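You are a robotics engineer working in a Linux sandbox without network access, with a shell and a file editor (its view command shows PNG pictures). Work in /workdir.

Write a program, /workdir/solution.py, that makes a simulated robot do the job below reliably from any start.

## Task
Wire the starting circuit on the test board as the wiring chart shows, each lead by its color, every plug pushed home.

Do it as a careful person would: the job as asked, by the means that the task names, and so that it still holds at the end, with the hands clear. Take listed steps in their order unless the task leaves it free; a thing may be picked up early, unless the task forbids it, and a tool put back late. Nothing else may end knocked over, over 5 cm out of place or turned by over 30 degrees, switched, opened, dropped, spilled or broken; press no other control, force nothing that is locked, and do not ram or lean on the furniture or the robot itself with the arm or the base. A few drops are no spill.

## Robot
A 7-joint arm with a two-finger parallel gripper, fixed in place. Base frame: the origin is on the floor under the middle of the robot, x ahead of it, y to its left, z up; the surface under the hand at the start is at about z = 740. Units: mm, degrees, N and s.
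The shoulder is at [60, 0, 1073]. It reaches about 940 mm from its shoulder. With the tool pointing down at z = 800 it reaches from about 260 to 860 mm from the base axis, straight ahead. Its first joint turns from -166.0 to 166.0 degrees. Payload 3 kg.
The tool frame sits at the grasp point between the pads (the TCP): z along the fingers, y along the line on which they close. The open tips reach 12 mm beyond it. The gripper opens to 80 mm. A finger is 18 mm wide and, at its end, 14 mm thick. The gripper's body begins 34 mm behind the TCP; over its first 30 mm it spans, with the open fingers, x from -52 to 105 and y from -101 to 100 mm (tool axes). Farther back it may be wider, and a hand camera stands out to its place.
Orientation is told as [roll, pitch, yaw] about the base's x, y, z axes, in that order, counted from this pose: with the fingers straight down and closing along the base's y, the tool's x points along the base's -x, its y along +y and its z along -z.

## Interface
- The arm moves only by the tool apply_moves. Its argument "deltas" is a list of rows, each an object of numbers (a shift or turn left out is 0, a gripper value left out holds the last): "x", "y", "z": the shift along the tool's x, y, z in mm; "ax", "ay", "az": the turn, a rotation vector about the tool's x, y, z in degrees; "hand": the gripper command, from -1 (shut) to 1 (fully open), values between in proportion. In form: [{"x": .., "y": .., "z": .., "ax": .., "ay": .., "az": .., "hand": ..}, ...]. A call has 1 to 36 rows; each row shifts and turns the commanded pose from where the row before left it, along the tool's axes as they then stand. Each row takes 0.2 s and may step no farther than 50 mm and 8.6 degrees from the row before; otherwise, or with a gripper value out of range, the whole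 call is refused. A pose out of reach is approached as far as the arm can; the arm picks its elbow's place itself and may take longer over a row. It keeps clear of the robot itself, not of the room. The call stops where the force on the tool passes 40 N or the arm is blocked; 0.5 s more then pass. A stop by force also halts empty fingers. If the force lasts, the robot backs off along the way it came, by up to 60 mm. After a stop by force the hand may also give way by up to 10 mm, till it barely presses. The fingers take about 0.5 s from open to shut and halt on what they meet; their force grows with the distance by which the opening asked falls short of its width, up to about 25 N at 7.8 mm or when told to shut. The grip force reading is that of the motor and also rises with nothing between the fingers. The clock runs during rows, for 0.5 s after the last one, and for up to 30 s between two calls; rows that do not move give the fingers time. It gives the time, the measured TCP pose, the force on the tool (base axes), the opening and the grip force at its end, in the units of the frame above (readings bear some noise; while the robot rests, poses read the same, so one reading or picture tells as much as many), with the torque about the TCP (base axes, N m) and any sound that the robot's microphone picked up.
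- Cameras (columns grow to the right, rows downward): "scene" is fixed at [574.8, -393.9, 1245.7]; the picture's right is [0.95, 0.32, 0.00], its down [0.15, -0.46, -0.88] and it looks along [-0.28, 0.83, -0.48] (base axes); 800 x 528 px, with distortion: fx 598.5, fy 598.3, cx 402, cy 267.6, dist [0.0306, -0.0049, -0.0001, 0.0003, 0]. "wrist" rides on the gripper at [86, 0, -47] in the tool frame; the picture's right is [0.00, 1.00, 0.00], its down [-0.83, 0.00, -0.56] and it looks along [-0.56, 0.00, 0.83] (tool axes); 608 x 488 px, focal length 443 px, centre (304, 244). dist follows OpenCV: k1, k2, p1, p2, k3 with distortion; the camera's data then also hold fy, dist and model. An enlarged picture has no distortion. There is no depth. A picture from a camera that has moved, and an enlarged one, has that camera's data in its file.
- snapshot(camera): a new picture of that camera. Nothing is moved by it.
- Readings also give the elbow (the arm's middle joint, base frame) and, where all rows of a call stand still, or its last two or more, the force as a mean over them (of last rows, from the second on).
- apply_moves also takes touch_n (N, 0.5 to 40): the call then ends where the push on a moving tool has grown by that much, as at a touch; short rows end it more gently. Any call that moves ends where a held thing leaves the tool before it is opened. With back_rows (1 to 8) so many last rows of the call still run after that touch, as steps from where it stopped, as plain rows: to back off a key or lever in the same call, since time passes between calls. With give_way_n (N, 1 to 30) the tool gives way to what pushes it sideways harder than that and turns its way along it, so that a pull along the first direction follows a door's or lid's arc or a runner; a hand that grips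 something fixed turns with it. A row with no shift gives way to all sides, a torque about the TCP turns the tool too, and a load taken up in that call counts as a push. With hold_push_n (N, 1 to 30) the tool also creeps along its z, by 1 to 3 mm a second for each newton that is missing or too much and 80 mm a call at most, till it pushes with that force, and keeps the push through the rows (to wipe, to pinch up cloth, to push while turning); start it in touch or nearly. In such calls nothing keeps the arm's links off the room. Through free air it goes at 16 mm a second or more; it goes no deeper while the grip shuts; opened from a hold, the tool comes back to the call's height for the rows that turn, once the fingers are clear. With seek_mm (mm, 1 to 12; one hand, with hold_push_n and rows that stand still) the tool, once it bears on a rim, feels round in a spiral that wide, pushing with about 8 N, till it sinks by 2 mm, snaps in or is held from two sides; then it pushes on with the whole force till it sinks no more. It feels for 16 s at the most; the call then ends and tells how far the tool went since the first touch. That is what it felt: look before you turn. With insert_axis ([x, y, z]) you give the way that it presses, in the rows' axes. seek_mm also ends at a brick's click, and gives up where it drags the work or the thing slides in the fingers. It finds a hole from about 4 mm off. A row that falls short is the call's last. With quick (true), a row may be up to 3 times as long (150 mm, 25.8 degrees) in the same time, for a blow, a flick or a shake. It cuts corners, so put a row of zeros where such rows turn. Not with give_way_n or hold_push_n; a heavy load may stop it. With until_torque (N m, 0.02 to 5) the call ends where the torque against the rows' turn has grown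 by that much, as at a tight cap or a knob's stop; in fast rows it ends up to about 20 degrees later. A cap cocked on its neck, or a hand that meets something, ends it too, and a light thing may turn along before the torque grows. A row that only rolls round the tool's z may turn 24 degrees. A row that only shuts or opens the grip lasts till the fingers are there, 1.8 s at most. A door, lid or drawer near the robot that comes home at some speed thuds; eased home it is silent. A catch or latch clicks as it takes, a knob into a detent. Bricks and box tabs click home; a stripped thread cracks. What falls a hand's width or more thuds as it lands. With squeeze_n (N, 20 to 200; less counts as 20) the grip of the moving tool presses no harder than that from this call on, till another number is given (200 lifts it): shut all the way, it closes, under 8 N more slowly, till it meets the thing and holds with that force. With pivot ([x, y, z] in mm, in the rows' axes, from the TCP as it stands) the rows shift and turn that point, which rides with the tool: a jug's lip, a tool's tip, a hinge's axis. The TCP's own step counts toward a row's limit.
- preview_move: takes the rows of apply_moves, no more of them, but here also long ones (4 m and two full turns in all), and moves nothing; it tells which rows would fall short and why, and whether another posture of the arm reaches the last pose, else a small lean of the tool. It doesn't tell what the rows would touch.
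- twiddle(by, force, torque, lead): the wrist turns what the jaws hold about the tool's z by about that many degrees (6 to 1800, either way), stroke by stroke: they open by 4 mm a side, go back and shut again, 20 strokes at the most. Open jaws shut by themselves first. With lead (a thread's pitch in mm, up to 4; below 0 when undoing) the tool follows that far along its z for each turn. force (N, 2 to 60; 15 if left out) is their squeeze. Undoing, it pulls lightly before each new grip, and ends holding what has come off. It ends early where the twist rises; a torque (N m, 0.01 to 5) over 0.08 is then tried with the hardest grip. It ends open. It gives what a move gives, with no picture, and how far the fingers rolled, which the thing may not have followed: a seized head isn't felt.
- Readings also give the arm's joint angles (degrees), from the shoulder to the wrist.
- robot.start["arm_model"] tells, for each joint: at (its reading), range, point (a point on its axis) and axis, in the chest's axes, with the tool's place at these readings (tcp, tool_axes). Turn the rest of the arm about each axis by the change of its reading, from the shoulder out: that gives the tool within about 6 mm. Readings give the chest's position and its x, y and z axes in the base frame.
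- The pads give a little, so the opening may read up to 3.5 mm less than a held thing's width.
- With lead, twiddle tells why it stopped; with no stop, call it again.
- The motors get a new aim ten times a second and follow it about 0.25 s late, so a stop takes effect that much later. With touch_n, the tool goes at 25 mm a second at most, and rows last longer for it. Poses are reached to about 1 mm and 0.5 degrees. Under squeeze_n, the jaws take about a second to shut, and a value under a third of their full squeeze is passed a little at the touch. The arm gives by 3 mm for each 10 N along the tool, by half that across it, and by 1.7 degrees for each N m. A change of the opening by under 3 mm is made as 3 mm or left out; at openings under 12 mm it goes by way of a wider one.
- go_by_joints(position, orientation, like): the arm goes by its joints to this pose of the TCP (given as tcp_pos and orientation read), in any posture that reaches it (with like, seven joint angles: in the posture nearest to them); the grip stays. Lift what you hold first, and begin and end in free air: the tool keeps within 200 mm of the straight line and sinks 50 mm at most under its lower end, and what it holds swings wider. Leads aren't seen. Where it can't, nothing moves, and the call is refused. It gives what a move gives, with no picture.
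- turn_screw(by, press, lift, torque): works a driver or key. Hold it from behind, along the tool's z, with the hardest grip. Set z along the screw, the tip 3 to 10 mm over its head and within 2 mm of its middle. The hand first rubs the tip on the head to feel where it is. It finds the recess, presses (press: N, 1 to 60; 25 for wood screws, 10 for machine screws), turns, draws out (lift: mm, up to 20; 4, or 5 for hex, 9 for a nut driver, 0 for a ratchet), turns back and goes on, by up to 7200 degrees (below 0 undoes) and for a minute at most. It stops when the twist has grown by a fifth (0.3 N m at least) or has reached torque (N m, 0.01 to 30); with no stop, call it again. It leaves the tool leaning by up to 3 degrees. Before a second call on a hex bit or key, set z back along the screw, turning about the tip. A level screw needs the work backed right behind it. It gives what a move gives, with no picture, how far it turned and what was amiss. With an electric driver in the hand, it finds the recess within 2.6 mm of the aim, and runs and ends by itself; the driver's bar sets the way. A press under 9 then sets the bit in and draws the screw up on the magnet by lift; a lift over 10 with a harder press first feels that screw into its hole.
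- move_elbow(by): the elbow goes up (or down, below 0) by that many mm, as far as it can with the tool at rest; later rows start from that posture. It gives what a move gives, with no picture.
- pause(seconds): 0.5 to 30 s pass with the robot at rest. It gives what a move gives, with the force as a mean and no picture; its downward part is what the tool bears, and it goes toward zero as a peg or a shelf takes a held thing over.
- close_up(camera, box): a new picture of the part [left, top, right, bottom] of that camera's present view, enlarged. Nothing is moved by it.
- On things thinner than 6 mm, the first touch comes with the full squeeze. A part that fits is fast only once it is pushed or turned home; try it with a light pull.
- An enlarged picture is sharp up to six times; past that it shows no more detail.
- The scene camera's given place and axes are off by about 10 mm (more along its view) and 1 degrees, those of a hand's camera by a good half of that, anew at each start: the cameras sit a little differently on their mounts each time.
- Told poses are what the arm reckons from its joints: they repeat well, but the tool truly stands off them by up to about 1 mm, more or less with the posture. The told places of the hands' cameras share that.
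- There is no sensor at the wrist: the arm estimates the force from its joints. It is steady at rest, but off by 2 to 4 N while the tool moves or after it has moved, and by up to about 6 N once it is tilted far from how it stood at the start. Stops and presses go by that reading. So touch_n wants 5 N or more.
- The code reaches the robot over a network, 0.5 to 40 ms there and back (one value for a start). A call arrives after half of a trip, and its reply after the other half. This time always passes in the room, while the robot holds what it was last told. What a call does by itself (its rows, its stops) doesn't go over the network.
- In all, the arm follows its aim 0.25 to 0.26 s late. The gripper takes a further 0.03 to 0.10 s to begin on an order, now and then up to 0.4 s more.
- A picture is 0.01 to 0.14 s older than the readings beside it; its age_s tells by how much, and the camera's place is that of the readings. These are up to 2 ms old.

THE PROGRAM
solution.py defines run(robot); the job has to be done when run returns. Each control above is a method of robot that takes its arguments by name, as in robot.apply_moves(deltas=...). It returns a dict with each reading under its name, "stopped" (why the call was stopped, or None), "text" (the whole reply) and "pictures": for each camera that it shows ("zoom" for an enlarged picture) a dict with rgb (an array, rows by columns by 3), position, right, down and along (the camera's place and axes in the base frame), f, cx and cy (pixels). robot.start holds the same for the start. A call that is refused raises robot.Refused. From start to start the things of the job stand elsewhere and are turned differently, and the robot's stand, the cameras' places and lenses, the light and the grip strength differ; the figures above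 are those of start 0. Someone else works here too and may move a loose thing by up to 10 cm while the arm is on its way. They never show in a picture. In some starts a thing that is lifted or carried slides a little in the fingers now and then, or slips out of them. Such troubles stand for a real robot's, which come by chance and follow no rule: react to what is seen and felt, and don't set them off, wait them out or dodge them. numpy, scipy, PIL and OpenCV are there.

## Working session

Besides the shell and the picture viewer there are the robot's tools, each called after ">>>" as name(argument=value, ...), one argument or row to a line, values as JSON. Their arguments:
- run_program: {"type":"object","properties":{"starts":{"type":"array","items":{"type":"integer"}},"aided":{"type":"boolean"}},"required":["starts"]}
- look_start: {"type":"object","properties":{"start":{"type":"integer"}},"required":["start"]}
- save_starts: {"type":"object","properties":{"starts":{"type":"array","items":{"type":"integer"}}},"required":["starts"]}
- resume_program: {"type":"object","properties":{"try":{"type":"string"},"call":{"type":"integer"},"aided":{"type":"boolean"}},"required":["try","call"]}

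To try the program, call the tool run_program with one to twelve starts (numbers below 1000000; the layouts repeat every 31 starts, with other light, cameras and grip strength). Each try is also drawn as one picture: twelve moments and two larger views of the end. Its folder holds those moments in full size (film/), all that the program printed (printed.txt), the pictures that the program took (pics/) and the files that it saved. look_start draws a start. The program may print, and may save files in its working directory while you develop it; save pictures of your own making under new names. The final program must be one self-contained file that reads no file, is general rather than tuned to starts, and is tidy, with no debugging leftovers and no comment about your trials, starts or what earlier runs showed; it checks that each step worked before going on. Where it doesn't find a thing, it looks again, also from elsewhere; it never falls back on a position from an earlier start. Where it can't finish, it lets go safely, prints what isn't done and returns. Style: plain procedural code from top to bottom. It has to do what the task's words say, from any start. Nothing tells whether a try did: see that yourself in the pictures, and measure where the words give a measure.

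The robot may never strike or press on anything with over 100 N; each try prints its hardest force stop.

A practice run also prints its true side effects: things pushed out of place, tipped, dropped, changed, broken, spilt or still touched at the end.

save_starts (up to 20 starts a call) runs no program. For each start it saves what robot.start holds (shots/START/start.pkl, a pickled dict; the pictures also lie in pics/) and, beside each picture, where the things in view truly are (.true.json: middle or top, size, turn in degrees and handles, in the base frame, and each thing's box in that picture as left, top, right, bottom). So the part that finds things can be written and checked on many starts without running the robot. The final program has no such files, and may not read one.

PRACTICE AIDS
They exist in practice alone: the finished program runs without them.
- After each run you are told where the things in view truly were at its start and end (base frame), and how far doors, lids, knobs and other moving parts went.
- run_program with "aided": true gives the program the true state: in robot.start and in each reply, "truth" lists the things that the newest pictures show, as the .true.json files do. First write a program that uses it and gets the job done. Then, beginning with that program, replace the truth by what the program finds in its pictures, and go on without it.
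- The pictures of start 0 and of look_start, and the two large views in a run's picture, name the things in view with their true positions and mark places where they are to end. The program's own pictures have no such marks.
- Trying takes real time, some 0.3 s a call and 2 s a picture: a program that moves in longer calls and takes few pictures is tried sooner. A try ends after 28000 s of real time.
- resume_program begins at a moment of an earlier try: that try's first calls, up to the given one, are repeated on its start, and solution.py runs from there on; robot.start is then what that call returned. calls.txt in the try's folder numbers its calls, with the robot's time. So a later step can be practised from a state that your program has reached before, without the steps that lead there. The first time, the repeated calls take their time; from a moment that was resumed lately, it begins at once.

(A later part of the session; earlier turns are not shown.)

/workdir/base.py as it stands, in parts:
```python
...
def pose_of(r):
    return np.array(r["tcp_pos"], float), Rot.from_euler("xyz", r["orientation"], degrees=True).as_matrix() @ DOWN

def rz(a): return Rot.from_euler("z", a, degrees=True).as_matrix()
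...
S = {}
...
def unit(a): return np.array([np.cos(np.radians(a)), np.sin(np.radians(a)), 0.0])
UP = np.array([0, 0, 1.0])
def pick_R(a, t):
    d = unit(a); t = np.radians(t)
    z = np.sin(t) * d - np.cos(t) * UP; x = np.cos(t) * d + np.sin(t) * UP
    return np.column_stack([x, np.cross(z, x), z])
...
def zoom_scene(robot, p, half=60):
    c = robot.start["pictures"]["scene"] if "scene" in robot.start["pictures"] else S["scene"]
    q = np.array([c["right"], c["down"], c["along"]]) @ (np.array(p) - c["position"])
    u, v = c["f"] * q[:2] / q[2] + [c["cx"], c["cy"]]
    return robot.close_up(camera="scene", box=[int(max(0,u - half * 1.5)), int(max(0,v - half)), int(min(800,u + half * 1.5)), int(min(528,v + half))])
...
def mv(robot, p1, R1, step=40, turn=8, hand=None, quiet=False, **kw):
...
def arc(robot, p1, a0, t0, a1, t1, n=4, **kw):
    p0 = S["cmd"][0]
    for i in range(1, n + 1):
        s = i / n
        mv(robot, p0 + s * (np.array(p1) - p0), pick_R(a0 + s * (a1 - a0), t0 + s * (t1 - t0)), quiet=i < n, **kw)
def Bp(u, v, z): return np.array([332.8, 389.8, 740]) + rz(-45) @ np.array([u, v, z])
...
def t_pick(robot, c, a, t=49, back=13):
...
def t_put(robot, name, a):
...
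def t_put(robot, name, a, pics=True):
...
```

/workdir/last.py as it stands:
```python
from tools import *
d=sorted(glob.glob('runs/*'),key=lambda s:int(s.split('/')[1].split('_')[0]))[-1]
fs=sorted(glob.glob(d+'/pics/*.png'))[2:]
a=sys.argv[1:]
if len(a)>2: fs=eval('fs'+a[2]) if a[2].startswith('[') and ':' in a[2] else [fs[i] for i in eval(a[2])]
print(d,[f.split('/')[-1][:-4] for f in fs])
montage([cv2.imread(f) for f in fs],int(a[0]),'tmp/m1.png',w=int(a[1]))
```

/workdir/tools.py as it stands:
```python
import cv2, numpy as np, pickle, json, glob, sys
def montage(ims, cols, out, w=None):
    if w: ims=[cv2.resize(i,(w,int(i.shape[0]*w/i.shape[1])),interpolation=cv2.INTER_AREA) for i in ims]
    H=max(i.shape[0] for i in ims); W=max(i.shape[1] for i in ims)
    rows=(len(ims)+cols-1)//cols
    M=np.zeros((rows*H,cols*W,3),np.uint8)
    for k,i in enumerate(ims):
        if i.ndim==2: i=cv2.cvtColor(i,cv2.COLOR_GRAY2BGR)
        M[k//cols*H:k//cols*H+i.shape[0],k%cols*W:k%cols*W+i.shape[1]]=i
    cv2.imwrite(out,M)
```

>>> run_program(
  starts=[0],
  aided=true,
)

```text
start 0: the program ran to its end; ended at 70 s after 75 calls; force stops 2, the hardest at 46 N; side effects: none; picture: runs/008_start0/film.png
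truly, at the start (base frame, mm): red jumper lead middle [216.0, 677.0, 743.0]; red bullet plug middle [90.0, 661.0, 746.0], turned -73.0 degrees; red bullet plug middle [103.0, 619.0, 746.0], turned -73.0 degrees; white jumper lead middle [599.0, 184.0, 743.0]; white bullet plug middle [499.0, 105.0, 746.0], turned -42.0 degrees; white bullet plug middle [532.0, 76.0, 746.0], turned -42.0 degrees; yellow jumper lead middle [178.0, 534.0, 743.0]; yellow bullet plug middle [61.0, 489.0, 746.0], turned -63.0 degrees; yellow bullet plug middle [81.0, 450.0, 746.0], turned -63.0 degrees; green jumper lead middle [90.0, 575.0, 743.0]; green bullet plug middle [-38.0, 577.0, 746.0], turned -81.0 degrees; green bullet plug middle [-31.0, 534.0, 746.0], turned -81.0 degrees; black jumper lead middle [534.0, 309.0, 743.0]; black bullet plug middle [447.0, 214.0, 746.0], turned -28.0 degrees; black bullet plug middle [486.0, 193.0, 746.0], turned -28.0 degrees; wiring chart middle [547.0, 558.0, 873.0], turned -43.0 degrees
truly, at the end (base frame, mm): red jumper lead middle [216.0, 677.0, 743.0]; red bullet plug middle [90.0, 661.0, 746.0], turned -73.0 degrees; red bullet plug middle [103.0, 619.0, 746.0], turned -73.0 degrees; white jumper lead middle [392.0, 347.0, 785.0]; white bullet plug middle [366.0, 294.0, 791.0], turned 9.0 degrees; white bullet plug middle [280.0, 419.0, 762.0], turned -27.0 degrees; yellow jumper lead middle [178.0, 534.0, 743.0]; yellow bullet plug middle [61.0, 489.0, 746.0], turned -63.0 degrees; yellow bullet plug middle [81.0, 450.0, 746.0], turned -63.0 degrees; green jumper lead middle [90.0, 575.0, 743.0]; green bullet plug middle [-38.0, 577.0, 746.0], turned -81.0 degrees; green bullet plug middle [-31.0, 534.0, 746.0], turned -81.0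 degrees; black jumper lead middle [467.0, 364.0, 771.0]; black bullet plug middle [439.0, 220.0, 747.0], turned -115.0 degrees; black bullet plug middle [455.0, 317.0, 794.0], turned 99.0 degrees; wiring chart middle [547.0, 558.0, 873.0], turned -43.0 degrees
, 1.4, 0.4] 27.7 [ 34.  44. -13. 108. -11.  75. -19.]
grip 11.5
tip in tool [14.15116332  0.29733704 31.28224136]
mv n=2 t=8.4 err [-0.7 -0.2 -0.3] [ 0.2  0.  -0.1]  [0.3, 0.5, -1.0] 11.5 [ 35.  36. -14. 110. -12.  80. -20.]
mv n=4 t=14.6 err [0.3 0.1 0.4] [-0.1 -0.   0. ]  [1.9, 0.3, 0.6] 11.5 [  43.   -2.   -8.  154.   81.   37. -136.]
mv n=12 t=19.2 err [-0.5 -0.1  6.6] [0.6 0.  0.2]  [-3.5, 1.2, 21.5] 11.5 [  45.   15.  -10.  149.   97.   40. -155.]
   put BI [ -0.5  -0.1 -12.4] [-3.5, 1.2, 21.5] snap ['chest axes', 'heard', 'truth', 'pictures']
[525.0, 114.0, 746.0] 121.0 90
mv n=3 t=27.9 err [ 0.2 -1.4  0.4] [ 0.1  0.  -0.3]  [-3.0, -1.2, -2.4] 28.6 [ 24.  14.   4. 137. -66.  57. -36.]
mv n=3 t=29.0 err [ 0.6 -1.2  0.2] [-0.1  0.1 -0.1]  [-0.5, 0.7, -0.7] 28.6 [ 25.  31.   3. 131. -75.  53. -23.]
mv n=2 t=29.9 err [ 1.5 -0.9  4.3] [1.2 0.5 0.1]  [-1.5, -1.9, 11.6] 28.6 [ 24.  32.   3. 131. -76.  51. -23.]
grip 11.2
tip in tool [10.94797985  1.24429053 32.94601178]
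mv n=2 t=31.7 err [-0.2 -1.6 -0.2] [-0.1  0.1  0. ]  [-1.1, -0.1, -4.0] 11.2 [ 25.  23.   4. 134. -72.  54. -28.]
mv n=3 t=38.2 err [ 29.  -24.3 -11.3] [-4.4 -0.9 -2.3] stopped in row 3: the force on [4.3, 0.2, -2.1] 11.2 [  42.    2.   21.  151.  103.   20. -133.]
mv n=12 t=42.5 err [ 7.7 -5.6 18.3] [ 1.  -0.2 -0.4] stopped in row 11: the force o [3.7, -0.3, -0.4] 11.5 [  43.   16.   19.  146.  125.   25. -161.]
   put KS [ 7.7 -5.6 -0.7] [3.7, -0.3, -0.4] None ['stops so far', 'stopped in row 11', 'truth', 'pictures']
[([366.0, 294.0, 791.0], 9.0, 1), ([280.0, 419.0, 762.0], -27.0, 90)]
mv n=4 t=51.9 err [-0.3  2.6  0. ] [-0.2  0.1 -0. ]  [-2.0, -0.8, 0.4] 27.4 [  9.  34.  28. 106. -32.  94.  -9.]
mv n=3 t=53.2 err [-0.3  2.3 -0.4] [-0.2  0.1  0.1]  [-2.0, -0.9, -0.9] 27.4 [ 11.  48.  25. 103. -37.  86.  -4.]
mv n=2 t=54.1 err [-0.2  3.2  1.3] [ 0.3  0.6 -0.1]  [0.9, 1.2, 4.6] 27.4 [ 11.  49.  25. 102. -37.  86.  -5.]
grip 11.5
tip in tool [15.91113702 -1.61504347 34.64534181]
mv n=2 t=55.9 err [-0.6  3.2 -0.3] [0.  0.1 0.3]  [-1.8, 0.3, -2.9] 11.5 [ 10.  41.  27. 105. -35.  89.  -6.]
mv n=4 t=62.2 err [-1.5  2.8 -0.5] [0.1 0.  0.1]  [0.2, -0.2, 1.0] 11.5 [ -32.   46.   66.  124.   -4.   53. -109.]
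mv n=12 t=66.8 err [4.5 0.6 8.9] [ 0.2 -0.   0.1]  [5.8, -4.6, 26.4] 11.5 [ -25.   52.   57.  121.   -9.   47. -111.]
   put G [  4.5   0.6 -10.1] [5.8, -4.6, 26.4] None ['chest axes', 'stops so far', 'truth', 'pictures']
[([439.0, 220.0, 747.0], -115.0, 85), ([455.0, 317.0, 794.0], 99.0, 94)]
```

```bash
cd /workdir; python3 last.py 4 480 "[0,1,2,3,5,6,7,8,10,11,12,13]"
```

```text
runs/008_start0 ['016_zoom', '018_wrist', '022_zoom', '027_zoom', '044_zoom', '046_wrist', '050_zoom', '056_zoom', '073_zoom', '075_wrist', '079_zoom', '085_zoom']
```

View /workdir/tmp/m1.png

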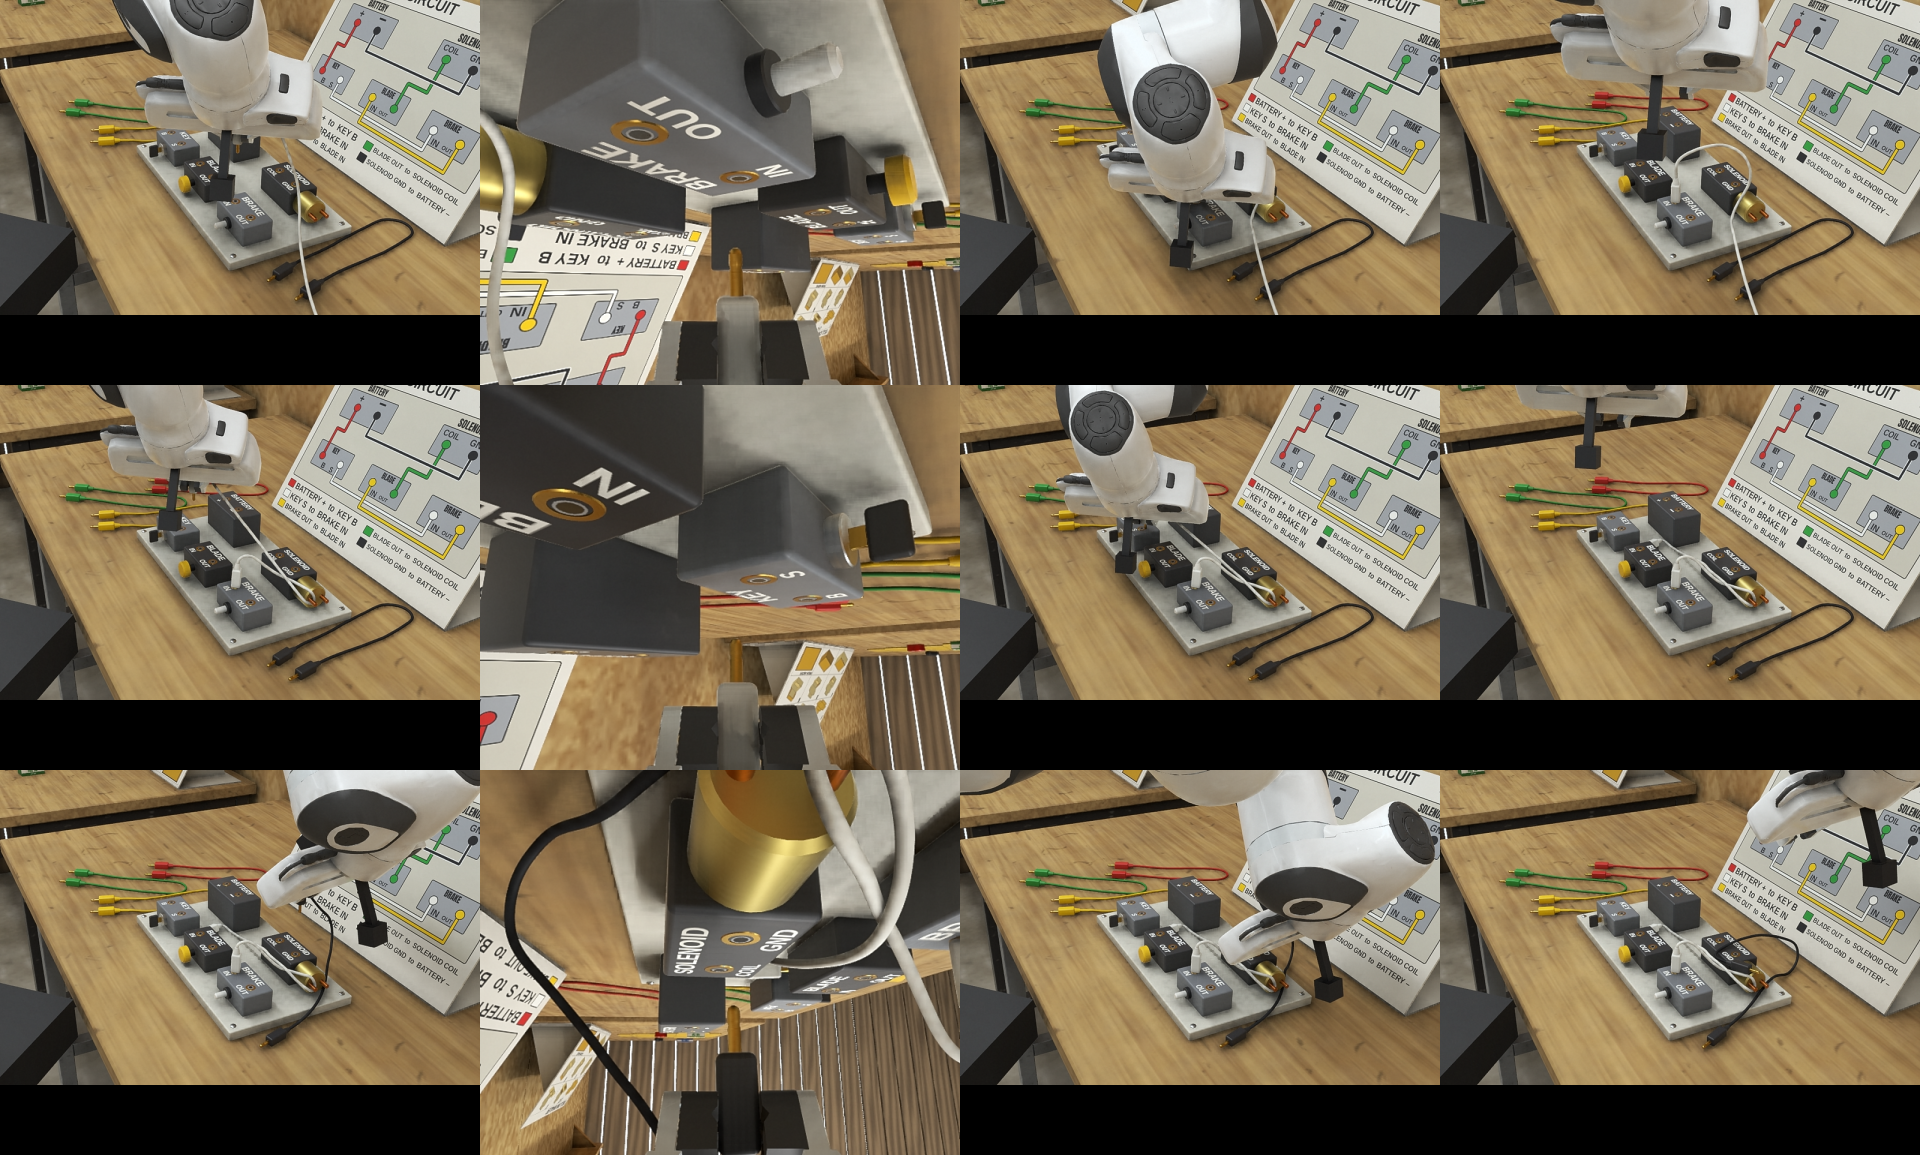

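```bash
cd /workdir
sed -n 18,36p runs/008_start0/calls.txt | tr '\n' ';'
cat > exp.py <<'E'

def run(robot):
    S["r"] = robot.start; S.update(cmd=pose_of(robot.start), scene=dict(position=np.array([574.8, -393.9, 1245.7]), right=[0.947, 0.3211, 0.0], down=[0.155, -0.4571, -0.8758], along=[-0.2813, 0.8294, -0.4826], f=598.5, cx=402, cy=267.6))
    print(robot.start["text"])
    p, R = pose_of(robot.start)
    zoom_scene(robot, p, 60); zoom_scene(robot, p, 150)
    robot.snapshot(camera="wrist")
    mv(robot, p + 10 * UP, R)
    zoom_scene(robot, p, 60)
E
cat base.py exp.py > solution.py
```

```text
18 19.2 s apply_moves;19 19.2 s close_up;20 20.4 s apply_moves;21 21.2 s apply_moves;22 21.9 s apply_moves;23 23.3 s apply_moves;24 23.4 s close_up;25 23.4 s snapshot;26 24.5 s apply_moves;27 25.6 s apply_moves;28 26.7 s apply_moves;29 27.9 s apply_moves;30 29.0 s apply_moves;31 29.9 s apply_moves;32 30.8 s apply_moves;33 31.7 s apply_moves;34 32.6 s apply_moves;35 33.7 s apply_moves;36 34.9 s apply_moves;
```

>>> resume_program(
  try="runs/008_start0",
  call=31,
)

```text
start 0: the program ran to its end; ended at 31 s after 5 calls; force stops 0; side effects: none; picture: runs/009_start0/film.png
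truly, at the start (base frame, mm): red jumper lead middle [216.0, 677.0, 743.0]; red bullet plug middle [90.0, 661.0, 746.0], turned -73.0 degrees; red bullet plug middle [103.0, 619.0, 746.0], turned -73.0 degrees; white jumper lead middle [599.0, 184.0, 743.0]; white bullet plug middle [499.0, 105.0, 746.0], turned -42.0 degrees; white bullet plug middle [532.0, 76.0, 746.0], turned -42.0 degrees; yellow jumper lead middle [178.0, 534.0, 743.0]; yellow bullet plug middle [61.0, 489.0, 746.0], turned -63.0 degrees; yellow bullet plug middle [81.0, 450.0, 746.0], turned -63.0 degrees; green jumper lead middle [90.0, 575.0, 743.0]; green bullet plug middle [-38.0, 577.0, 746.0], turned -81.0 degrees; green bullet plug middle [-31.0, 534.0, 746.0], turned -81.0 degrees; black jumper lead middle [534.0, 309.0, 743.0]; black bullet plug middle [447.0, 214.0, 746.0], turned -28.0 degrees; black bullet plug middle [486.0, 193.0, 746.0], turned -28.0 degrees; wiring chart middle [547.0, 558.0, 873.0], turned -43.0 degrees
truly, at the end (base frame, mm): red bullet plug middle [90.0, 661.0, 746.0], turned -73.0 degrees; red bullet plug middle [103.0, 619.0, 746.0], turned -73.0 degrees; white jumper lead middle [444.0, 273.0, 798.0]; white bullet plug middle [366.0, 293.0, 791.0], turned 11.0 degrees; white bullet plug middle [524.0, 114.0, 746.0], turned 118.0 degrees; yellow jumper lead middle [178.0, 534.0, 743.0]; yellow bullet plug middle [61.0, 489.0, 746.0], turned -63.0 degrees; yellow bullet plug middle [81.0, 450.0, 746.0], turned -63.0 degrees; green jumper lead middle [90.0, 575.0, 743.0]; green bullet plug middle [-38.0, 577.0, 746.0], turned -81.0 degrees; green bullet plug middle [-31.0, 534.0, 746.0], turned -81.0 degrees; black jumper lead middle [534.0,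 310.0, 743.0]; black bullet plug middle [486.0, 194.0, 746.0], turned -29.0 degrees; wiring chart middle [547.0, 558.0, 873.0], turned -43.0 degrees
t: 29.9
tcp_pos: [520.5, 124.6, 759.8]
orientation: [-0.2, 47.7, 117.0]
force: [-1.5, -1.9, 11.6]
moment: [0.7, 0.0, 0.02]
grip_width: 28.6
grip_force: 0.1
joint angles: [24.5, 31.6, 2.6, 130.6, -75.6, 51.2, -23.0]
elbow: [272.9, 100.9, 1298.9]
joints allow a turn about the tool's z of: [140.0, -180.0]
chest position: [-0.2, -0.1, 1073.1]
chest axes: [[1.0, 0.0, 0.0002], [0.0, 1.0, 0.0001], [-0.0002, -0.0001, 1.0]]
mv n=1 t=30.7 err [-1.2 -0.5 -4.5] [-1.1 -0.3 -0.1]  [-1.2, -0.2, -2.3] 28.6 [ 25.  31.   3. 131. -75.  53. -23.]
```

```bash
cd /workdir; d=$(ls -d runs/* | tail -1); python3 -c "
from tools import *
fs=sorted(glob.glob('$d/pics/*.png'));print(fs)
montage([cv2.imread(f) for f in fs[-4:]],2,'tmp/m1.png',w=600)"
```

```text
['runs/009_start0/pics/038_zoom.png', 'runs/009_start0/pics/039_zoom.png', 'runs/009_start0/pics/040_wrist.png', 'runs/009_start0/pics/042_zoom.png']
```

View /workdir/tmp/m1.png

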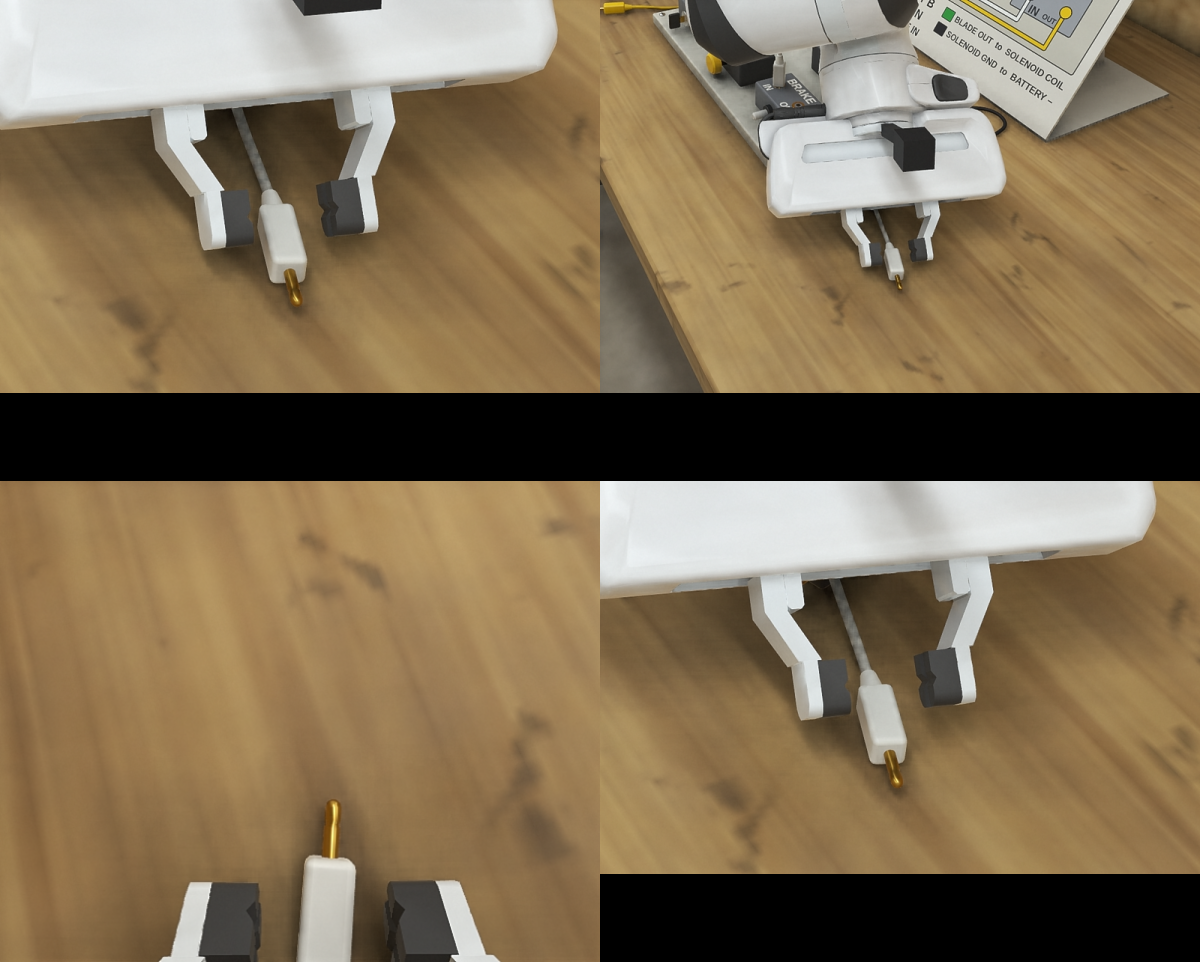

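```bash
cd /workdir
cat > exp.py <<'E'

def run(robot):
    S["r"] = robot.start; S.update(a=180, t=0, cmd=pose_of(robot.start))
    def view(c, h, a, t, half=None):
        R = pick_R(a, t); look = R @ np.array([-0.56, 0, 0.83])
        p = c - look * h - R @ np.array([86, 0, -47])
        arc(robot, p, S["a"], S["t"], a, t, n=3); S.update(a=a, t=t)
        if half: robot.close_up(camera="wrist", box=[304 - half, 244 - int(half * .8), 304 + half, 244 + int(half * .8)])
        else: robot.snapshot(camera="wrist")
    view(Bp(91, -44, 42), 170, 225, 34, 60)
    view(Bp(0, -44, 30), 260, 225 + 90, -20)
    view(Bp(130, 20, 30), 200, 225 + 90, -20)
    view(Bp(0, 150, 30), 450, 225, 10)
    t_pick(robot, [499, 105, 746], 228)
    robot.close_up(camera="wrist", box=[204, 288, 444, 480])
    t_put(robot, "BI", 225 + 55)
    view(Bp(91, -44, 50), 150, 225 + 60, -30, 100)
    view(Bp(91, -44, 42), 330, 225, 34)
E
cat base.py exp.py > solution.py
```

```text
(no output)
```

>>> run_program(
  starts=[0],
  aided=true,
)

```text
start 0: the program ran to its end; ended at 46 s after 49 calls; force stops 0; side effects: none; picture: runs/010_start0/film.png
truly, at the start (base frame, mm): red jumper lead middle [216.0, 677.0, 743.0]; red bullet plug middle [90.0, 661.0, 746.0], turned -73.0 degrees; red bullet plug middle [103.0, 619.0, 746.0], turned -73.0 degrees; white jumper lead middle [599.0, 184.0, 743.0]; white bullet plug middle [499.0, 105.0, 746.0], turned -42.0 degrees; white bullet plug middle [532.0, 76.0, 746.0], turned -42.0 degrees; yellow jumper lead middle [178.0, 534.0, 743.0]; yellow bullet plug middle [61.0, 489.0, 746.0], turned -63.0 degrees; yellow bullet plug middle [81.0, 450.0, 746.0], turned -63.0 degrees; green jumper lead middle [90.0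, 575.0, 743.0]; green bullet plug middle [-38.0, 577.0, 746.0], turned -81.0 degrees; green bullet plug middle [-31.0, 534.0, 746.0], turned -81.0 degrees; black jumper lead middle [534.0, 309.0, 743.0]; black bullet plug middle [447.0, 214.0, 746.0], turned -28.0 degrees; black bullet plug middle [486.0, 193.0, 746.0], turned -28.0 degrees; wiring chart middle [547.0, 558.0, 873.0], turned -43.0 degrees
truly, at the end (base frame, mm): red jumper lead middle [216.0, 677.0, 743.0]; red bullet plug middle [90.0, 661.0, 746.0], turned -73.0 degrees; red bullet plug middle [103.0, 619.0, 746.0], turned -73.0 degrees; white jumper lead middle [445.0, 273.0, 798.0]; white bullet plug middle [366.0, 293.0, 790.0], turned 10.0 degrees; white bullet plug middle [525.0, 114.0, 746.0], turned 120.0 degrees; yellow jumper lead middle [178.0, 534.0, 743.0]; yellow bullet plug middle [61.0, 489.0, 746.0], turned -63.0 degrees; yellow bullet plug middle [81.0, 450.0, 746.0], turned -63.0 degrees; green jumper lead middle [90.0, 575.0, 743.0]; green bullet plug middle [-38.0, 577.0, 746.0], turned -81.0 degrees; green bullet plug middle [-31.0, 534.0, 746.0], turned -81.0 degrees; black jumper lead middle [534.0, 309.0, 743.0]; black bullet plug middle [447.0, 214.0, 746.0], turned -28.0 degrees; black bullet plug middle [486.0, 193.0, 746.0], turned -28.0 degrees; wiring chart middle [547.0, 558.0, 873.0], turned -43.0 degrees
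mv n=3 t=3.4 err [ 0.4  0.  -0.1] [-0.1  0.1  0.1]  [-0.5, 1.5, 0.2] 80.1 [ 46.  24.  -2. 116.   0.  74.  -1.]
mv n=5 t=7.9 err [-0.1  0.1  0.5] [0.1 0.1 0.1]  [2.0, 1.4, -0.4] 80.1 [  38.   -2.   -2.  148.   31.   42. -124.]
mv n=1 t=10.1 err [-0.4 -0.4 -0.1] [-0.1  0.2 -0. ]  [0.1, 0.7, 0.1] 80.1 [  36.   14.   -9.  132.   31.   45. -131.]
mv n=4 t=14.1 err [ 0.  -0.4  0.2] [ 0.1 -0.  -0.1]  [-0.6, 0.2, -0.7] 80.1 [ 49.  -1.   4. 111.   2.  80.   8.]
mv n=3 t=19.3 err [0.2 0.  0.2] [ 0.1 -0.  -0.3]  [-1.4, 1.3, -0.3] 27.7 [ 34.  29. -12. 111. -14.  86. -20.]
mv n=3 t=20.4 err [-0.1  0.3 -0.2] [-0.1  0.2  0.1]  [-0.1, -0.2, 0.0] 27.7 [ 32.  42. -10. 108. -13.  76. -18.]
mv n=2 t=22.1 err [-0.3 -0.6  0.1] [0.1 0.1 0.1]  [-0.9, 0.3, 0.1] 27.7 [ 32.  44. -10. 107. -13.  75. -18.]
grip 11.5
tip in tool [14.27837745  0.22939969 31.05985085]
mv n=2 t=23.9 err [-0.3 -0.4  0.5] [0.1 0.1 0.1]  [-0.1, 1.1, -1.6] 11.5 [ 32.  36. -11. 110. -14.  80. -19.]
mv n=4 t=30.1 err [-0.1  0.1  0.4] [-0.1  0.1 -0.3]  [1.0, -0.8, -0.5] 11.5 [  40.   -2.   -4.  154.   81.   37. -136.]
mv n=12 t=34.7 err [-0.5 -0.1  7. ] [0.8 0.2 0.1]  [-3.3, 1.5, 25.0] 11.5 [  42.   15.   -7.  149.   97.   39. -155.]
   put BI [ -0.5  -0.1 -12. ] [-3.3, 1.5, 25.0] snap ['chest axes', 'heard', 'truth', 'pictures']
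mv n=2 t=41.5 err [-0.4 -1.6  0.4] [0.1 0.1 0.2]  [0.7, 0.6, 0.4] 22.4 [  40.    2.   -5.  154.   68.   31. -132.]
mv n=4 t=45.5 err [-0.2 -1.1  1. ] [-0.   0.1 -0.1]  [0.1, -0.2, -1.7] 22.4 [ 36.  10.   9. 110.  -2.  94.   0.]
```

```bash
cd /workdir; python3 last.py 3 600 "[0,1,2,4,-2,-1]"; cat > ortho0.py <<'E'
from tools import *
exec(open('base.py').read())
x=np.array([-3.77489773,-2.92400064,-1.03986807,0.03543734,-0.35742248,0.41343848])
def ortho(f,z,u0,u1,v0,v1,s):
    c=json.load(open(f[:-3]+'json'));im=cv2.imread(f)
    R=np.array([c['right'],c['down'],c['along']]).T
    p=np.array(c['position'])+R@x[:3];R=R@Rot.from_rotvec(x[3:6],degrees=True).as_matrix()
    u,v=np.meshgrid(np.arange(u0,u1,1/s),np.arange(v1,v0,-1/s))
    P=np.stack([u,v,u*0+z],-1)@rz(-45).T+Bp(0,0,0)
    q=(P-p)@R
    o=cv2.remap(im,(c['f']*q[...,0]/q[...,2]+c['cx']-.5).astype('f'),(c['f']*q[...,1]/q[...,2]+c['cy']-.5).astype('f'),cv2.INTER_CUBIC)
    for a in range(-400,400,20):
        if u0<a<u1: cv2.line(o,(int((a-u0)*s),0),(int((a-u0)*s),o.shape[0]),(255,255,0),1);cv2.putText(o,str(a),(int((a-u0)*s),10),0,.35,(0,0,255))
        if v0<a<v1: cv2.line(o,(0,int((v1-a)*s)),(o.shape[1],int((v1-a)*s)),(255,255,0),1);cv2.putText(o,str(a),(0,int((v1-a)*s)),0,.35,(0,0,255))
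    return o
A=np.vstack([np.hstack([ortho('runs/003_start0/pics/006_wrist.png',z1,-180,0,a,b,3),ortho('runs/003_start0/pics/009_wrist.png',z2,0,180,a,b,3)]) for z1,z2,a,b in((64,48,0,100),(42,42,-110,0))])
cv2.imwrite('tmp/m2.png',A)
E
python3 ortho0.py
```

```text
runs/010_start0 ['004_zoom', '009_wrist', '013_wrist', '029_zoom', '052_zoom', '056_wrist']
```

View /workdir/tmp/m1.png

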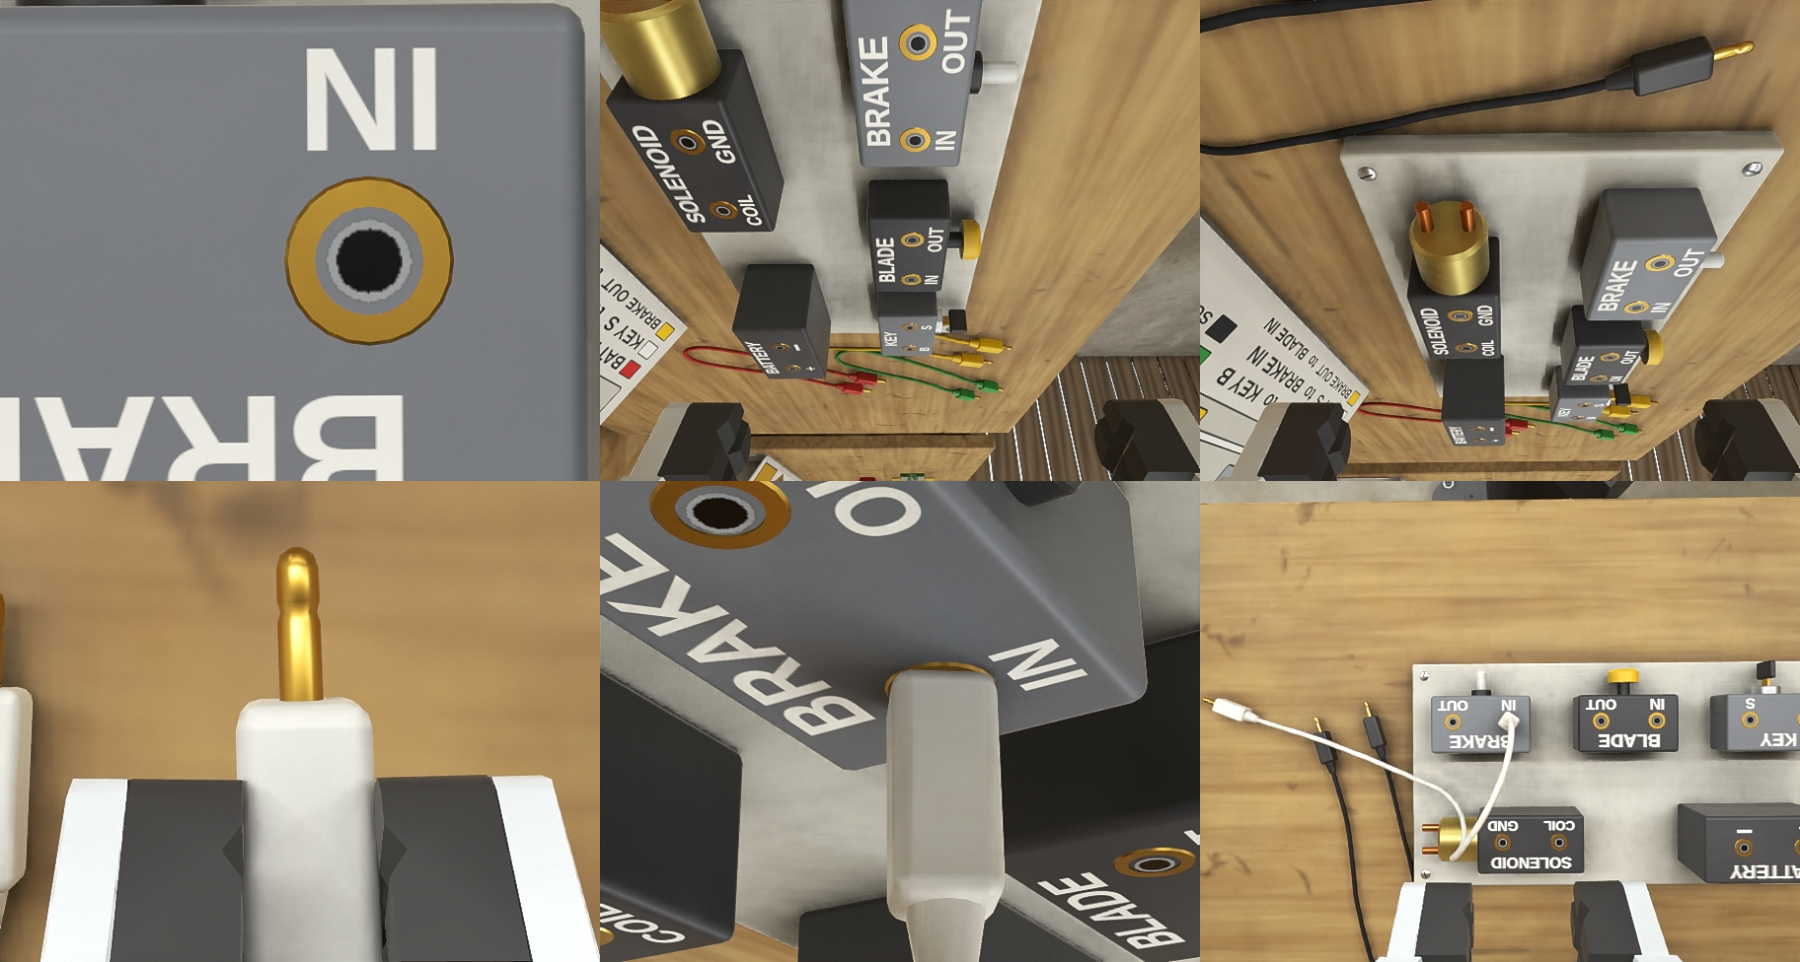

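View /workdir/tmp/m2.png

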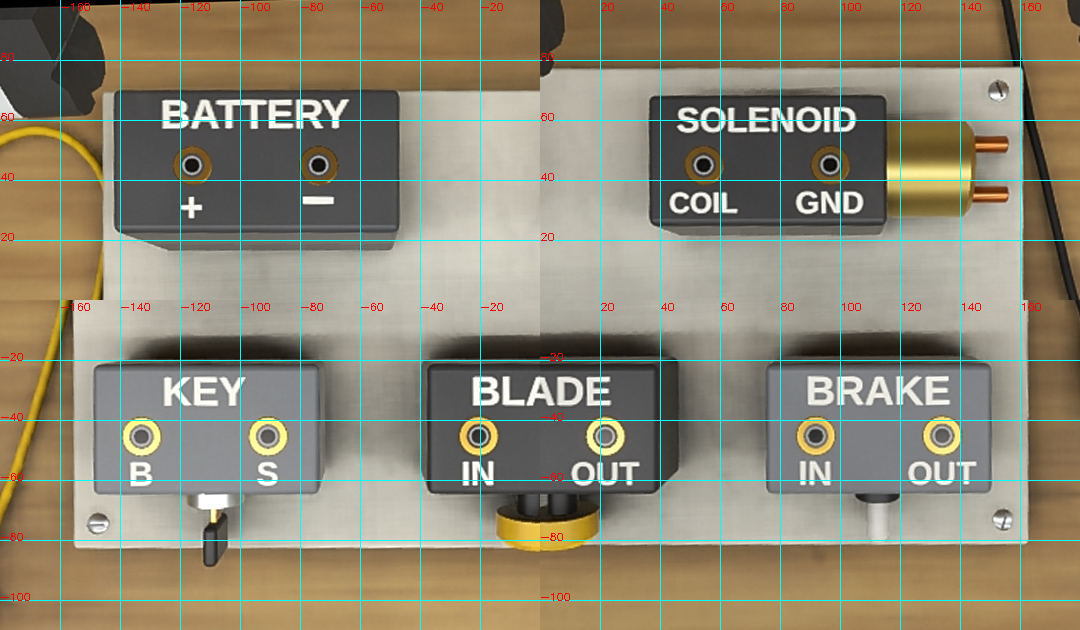

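```bash
cd /workdir
cat > exp.py <<'E'

def run(robot):
    S["r"] = robot.start; S.update(a=180, t=0, cmd=pose_of(robot.start))
    t_pick(robot, [499, 105, 746], 228)
    s = Bp(91, -45, 42); tip = S["tip"]; a = 280; t = S["t"] - 90
    R = pick_R(a, t); g = s - R @ tip
    p = S["cmd"][0].copy(); p[2] = 880
    mv(robot, p, S["cmd"][1], quiet=True)
    arc(robot, np.r_[g[:2], 890], S["a"], S["t"], a, t)
    e = unit(a); n = unit(a + 90)
    for de, dn in [(0,0),(1.5,0),(-1.5,0),(2.5,0),(-2.5,0),(3.5,0),(-3.5,0),(0,2),(0,-2),(0,3),(0,-3),(0,0)]:
        h = g + de * e + dn * n
        mv(robot, h + 5 * UP, R, quiet=True)
        p0 = pose_of(S["r"])[0]
        r = mv(robot, h - 6 * UP, R, step=2, quiet=True)
        p = pose_of(r)[0] - g
        print(de, dn, "from", np.round([(p0-g) @ e, (p0-g) @ n], 1), "to", np.round([p @ e, p @ n, p[2]], 1), r["force"])
        mv(robot, h + 8 * UP, R, quiet=True)
        robot.close_up(camera="wrist", box=[254, 288, 394, 440])
    r = mv(robot, g - 19 * UP, R, step=2); print(r.get("heard"))
    for k in range(12):
        r = mv(robot, g + (-12 + 2 * k) * UP, R, quiet=True); print(np.round(pose_of(r)[0] - g, 1), r["force"], r.get("heard"))
E
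cat base.py exp.py > solution.py
```

```text
(no output)
```

>>> run_program(
  starts=[0],
)

```text
start 0: the program ran to its end; ended at 65 s after 74 calls; force stops 0; side effects: sc white lead is still touched; picture: runs/011_start0/film.png
truly, at the start (base frame, mm): red jumper lead middle [216.0, 677.0, 743.0]; red bullet plug middle [90.0, 661.0, 746.0], turned -73.0 degrees; red bullet plug middle [103.0, 619.0, 746.0], turned -73.0 degrees; white jumper lead middle [599.0, 184.0, 743.0]; white bullet plug middle [499.0, 105.0, 746.0], turned -42.0 degrees; white bullet plug middle [532.0, 76.0, 746.0], turned -42.0 degrees; yellow jumper lead middle [178.0, 534.0, 743.0]; yellow bullet plug middle [61.0, 489.0, 746.0], turned -63.0 degrees; yellow bullet plug middle [81.0, 450.0, 746.0], turned -63.0 degrees; green jumper lead middle [90.0, 575.0, 743.0]; green bullet plug middle [-38.0, 577.0, 746.0], turned -81.0 degrees; green bullet plug middle [-31.0, 534.0, 746.0], turned -81.0 degrees; black jumper lead middle [534.0, 309.0, 743.0]; black bullet plug middle [447.0, 214.0, 746.0], turned -28.0 degrees; black bullet plug middle [486.0, 193.0, 746.0], turned -28.0 degrees; wiring chart middle [547.0, 558.0, 873.0], turned -43.0 degrees
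truly, at the end (base frame, mm): red bullet plug middle [103.0, 619.0, 746.0], turned -73.0 degrees; white jumper lead middle [444.0, 274.0, 803.0]; white bullet plug middle [365.0, 294.0, 811.0], turned 10.0 degrees; white bullet plug middle [525.0, 115.0, 746.0], turned 124.0 degrees; yellow jumper lead middle [178.0, 534.0, 743.0]; yellow bullet plug middle [61.0, 489.0, 746.0], turned -63.0 degrees; yellow bullet plug middle [81.0, 450.0, 746.0], turned -63.0 degrees; green jumper lead middle [90.0, 575.0, 743.0]; green bullet plug middle [-38.0, 577.0, 746.0], turned -81.0 degrees; green bullet plug middle [-31.0, 534.0, 746.0], turned -81.0 degrees; black jumper lead middle [534.0, 309.0, 743.0]; black bullet plug middle [447.0, 214.0, 746.0], turned -28.0 degrees; black bullet plug middle [486.0, 193.0, 746.0], turned -28.0 degrees; wiring chart middle [547.0, 558.0, 873.0], turned -43.0 degrees
mv n=3 t=4.5 err [-0.2 -0.6  0.7] [-0.1 -0.1 -0. ]  [-1.0, 1.9, 0.2] 27.7 [ 35.  29. -13. 111. -14.  86. -20.]
mv n=3 t=5.6 err [-0.5 -0.7 -0.2] [-0.2  0.1 -0.1]  [-0.2, 0.0, -0.2] 27.7 [ 34.  43. -13. 108. -12.  76. -19.]
mv n=2 t=6.5 err [-0.7 -0.9 -0.3] [-0.1  0.1 -0.2]  [-1.1, 1.5, 0.7] 27.7 [ 34.  44. -13. 108. -12.  75. -19.]
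grip 11.5
tip in tool [14.25498411 -0.05626277 30.50776548]
mv n=2 t=8.3 err [-0.5 -0.8 -0.3] [-0.1  0.1 -0.2]  [-0.2, 0.8, -1.6] 11.5 [ 35.  36. -13. 110. -13.  80. -20.]
mv n=4 t=14.6 err [-0.  -0.3  0.1] [-0.1  0.3 -0. ]  [2.2, 0.2, 0.8] 11.5 [  43.   -2.   -8.  154.   80.   37. -136.]
0 0 from [1.  0.8] to [-0.   0.3 -5.5] [0.6, 1.3, 6.2]
1.5 0 from [1.8 0.8] to [ 0.5  0.3 -5.1] [2.4, 4.2, 3.6]
-1.5 0 from [-1.  -0.2] to [ 0.1  0.  -5.3] [1.9, -0.9, 5.1]
2.5 0 from [2.3 0.5] to [ 1.4  0.4 -4.8] [-0.8, 4.2, 4.1]
-2.5 0 from [-2.1  0.6] to [-1.6  0.8  1.9] [-2.0, -0.7, 25.3]
3.5 0 from [4.1 0.1] to [4.7 0.3 1.8] [-3.9, -1.8, 25.6]
-3.5 0 from [-3. -0.] to [-2.8  0.4  1.5] [-3.0, -1.5, 26.5]
0 2 from [-0.2  1.8] to [0.4 2.1 1.2] [-2.7, 0.4, 24.7]
0 -2 from [ 0.1 -2.1] to [ 0.8 -2.   1.5] [-3.4, -0.9, 26.0]
0 3 from [-0.   3.1] to [0.5 3.2 1.4] [-4.5, -0.9, 26.4]
0 -3 from [-0.2 -3.1] to [-0.1 -2.9  1.6] [-2.5, -1.6, 26.0]
0 0 from [-0.4  0.5] to [ 0.8  0.6 -5.6] [2.3, -1.5, 4.7]
mv n=14 t=56.3 err [ 0.5 -0.8  6.8] [0.3 0.1 0.1]  [-4.5, -1.8, 27.1] 11.5 [  46.   16.  -10.  149.   97.   39. -155.]
snap
[  0.5  -0.7 -12.1] [-0.3, 0.4, 5.1] None
[  0.4  -0.6 -12. ] [1.2, -1.0, -0.5] None
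[  0.4  -0.3 -11.7] [2.4, -0.6, -7.3] None
[  0.5  -0.5 -10.1] [2.7, -1.0, -7.1] None
[ 0.3 -0.5 -6. ] [2.6, -1.6, -2.1] None
[ 0.6 -0.5 -4.4] [2.8, -1.6, -3.5] None
[ 0.3 -0.6 -0.5] [1.4, -1.2, 0.4] pop
[0.2 0.5 0.8] [1.9, 0.1, 0.8] None
[0.1 0.4 2.1] [2.0, 1.1, -1.0] None
[0.1 0.5 4.1] [1.6, 2.0, -1.1] None
[-0.   0.5  6.7] [2.2, 1.3, -0.8] None
[-0.   0.2  8.6] [1.7, 0.9, -1.7] None
```

```bash
cd /workdir; python3 last.py 6 250
```

```text
runs/011_start0 ['020_zoom', '024_zoom', '029_zoom', '033_zoom', '038_zoom', '042_zoom', '047_zoom', '051_zoom', '056_zoom', '060_zoom', '065_zoom', '069_zoom']
```

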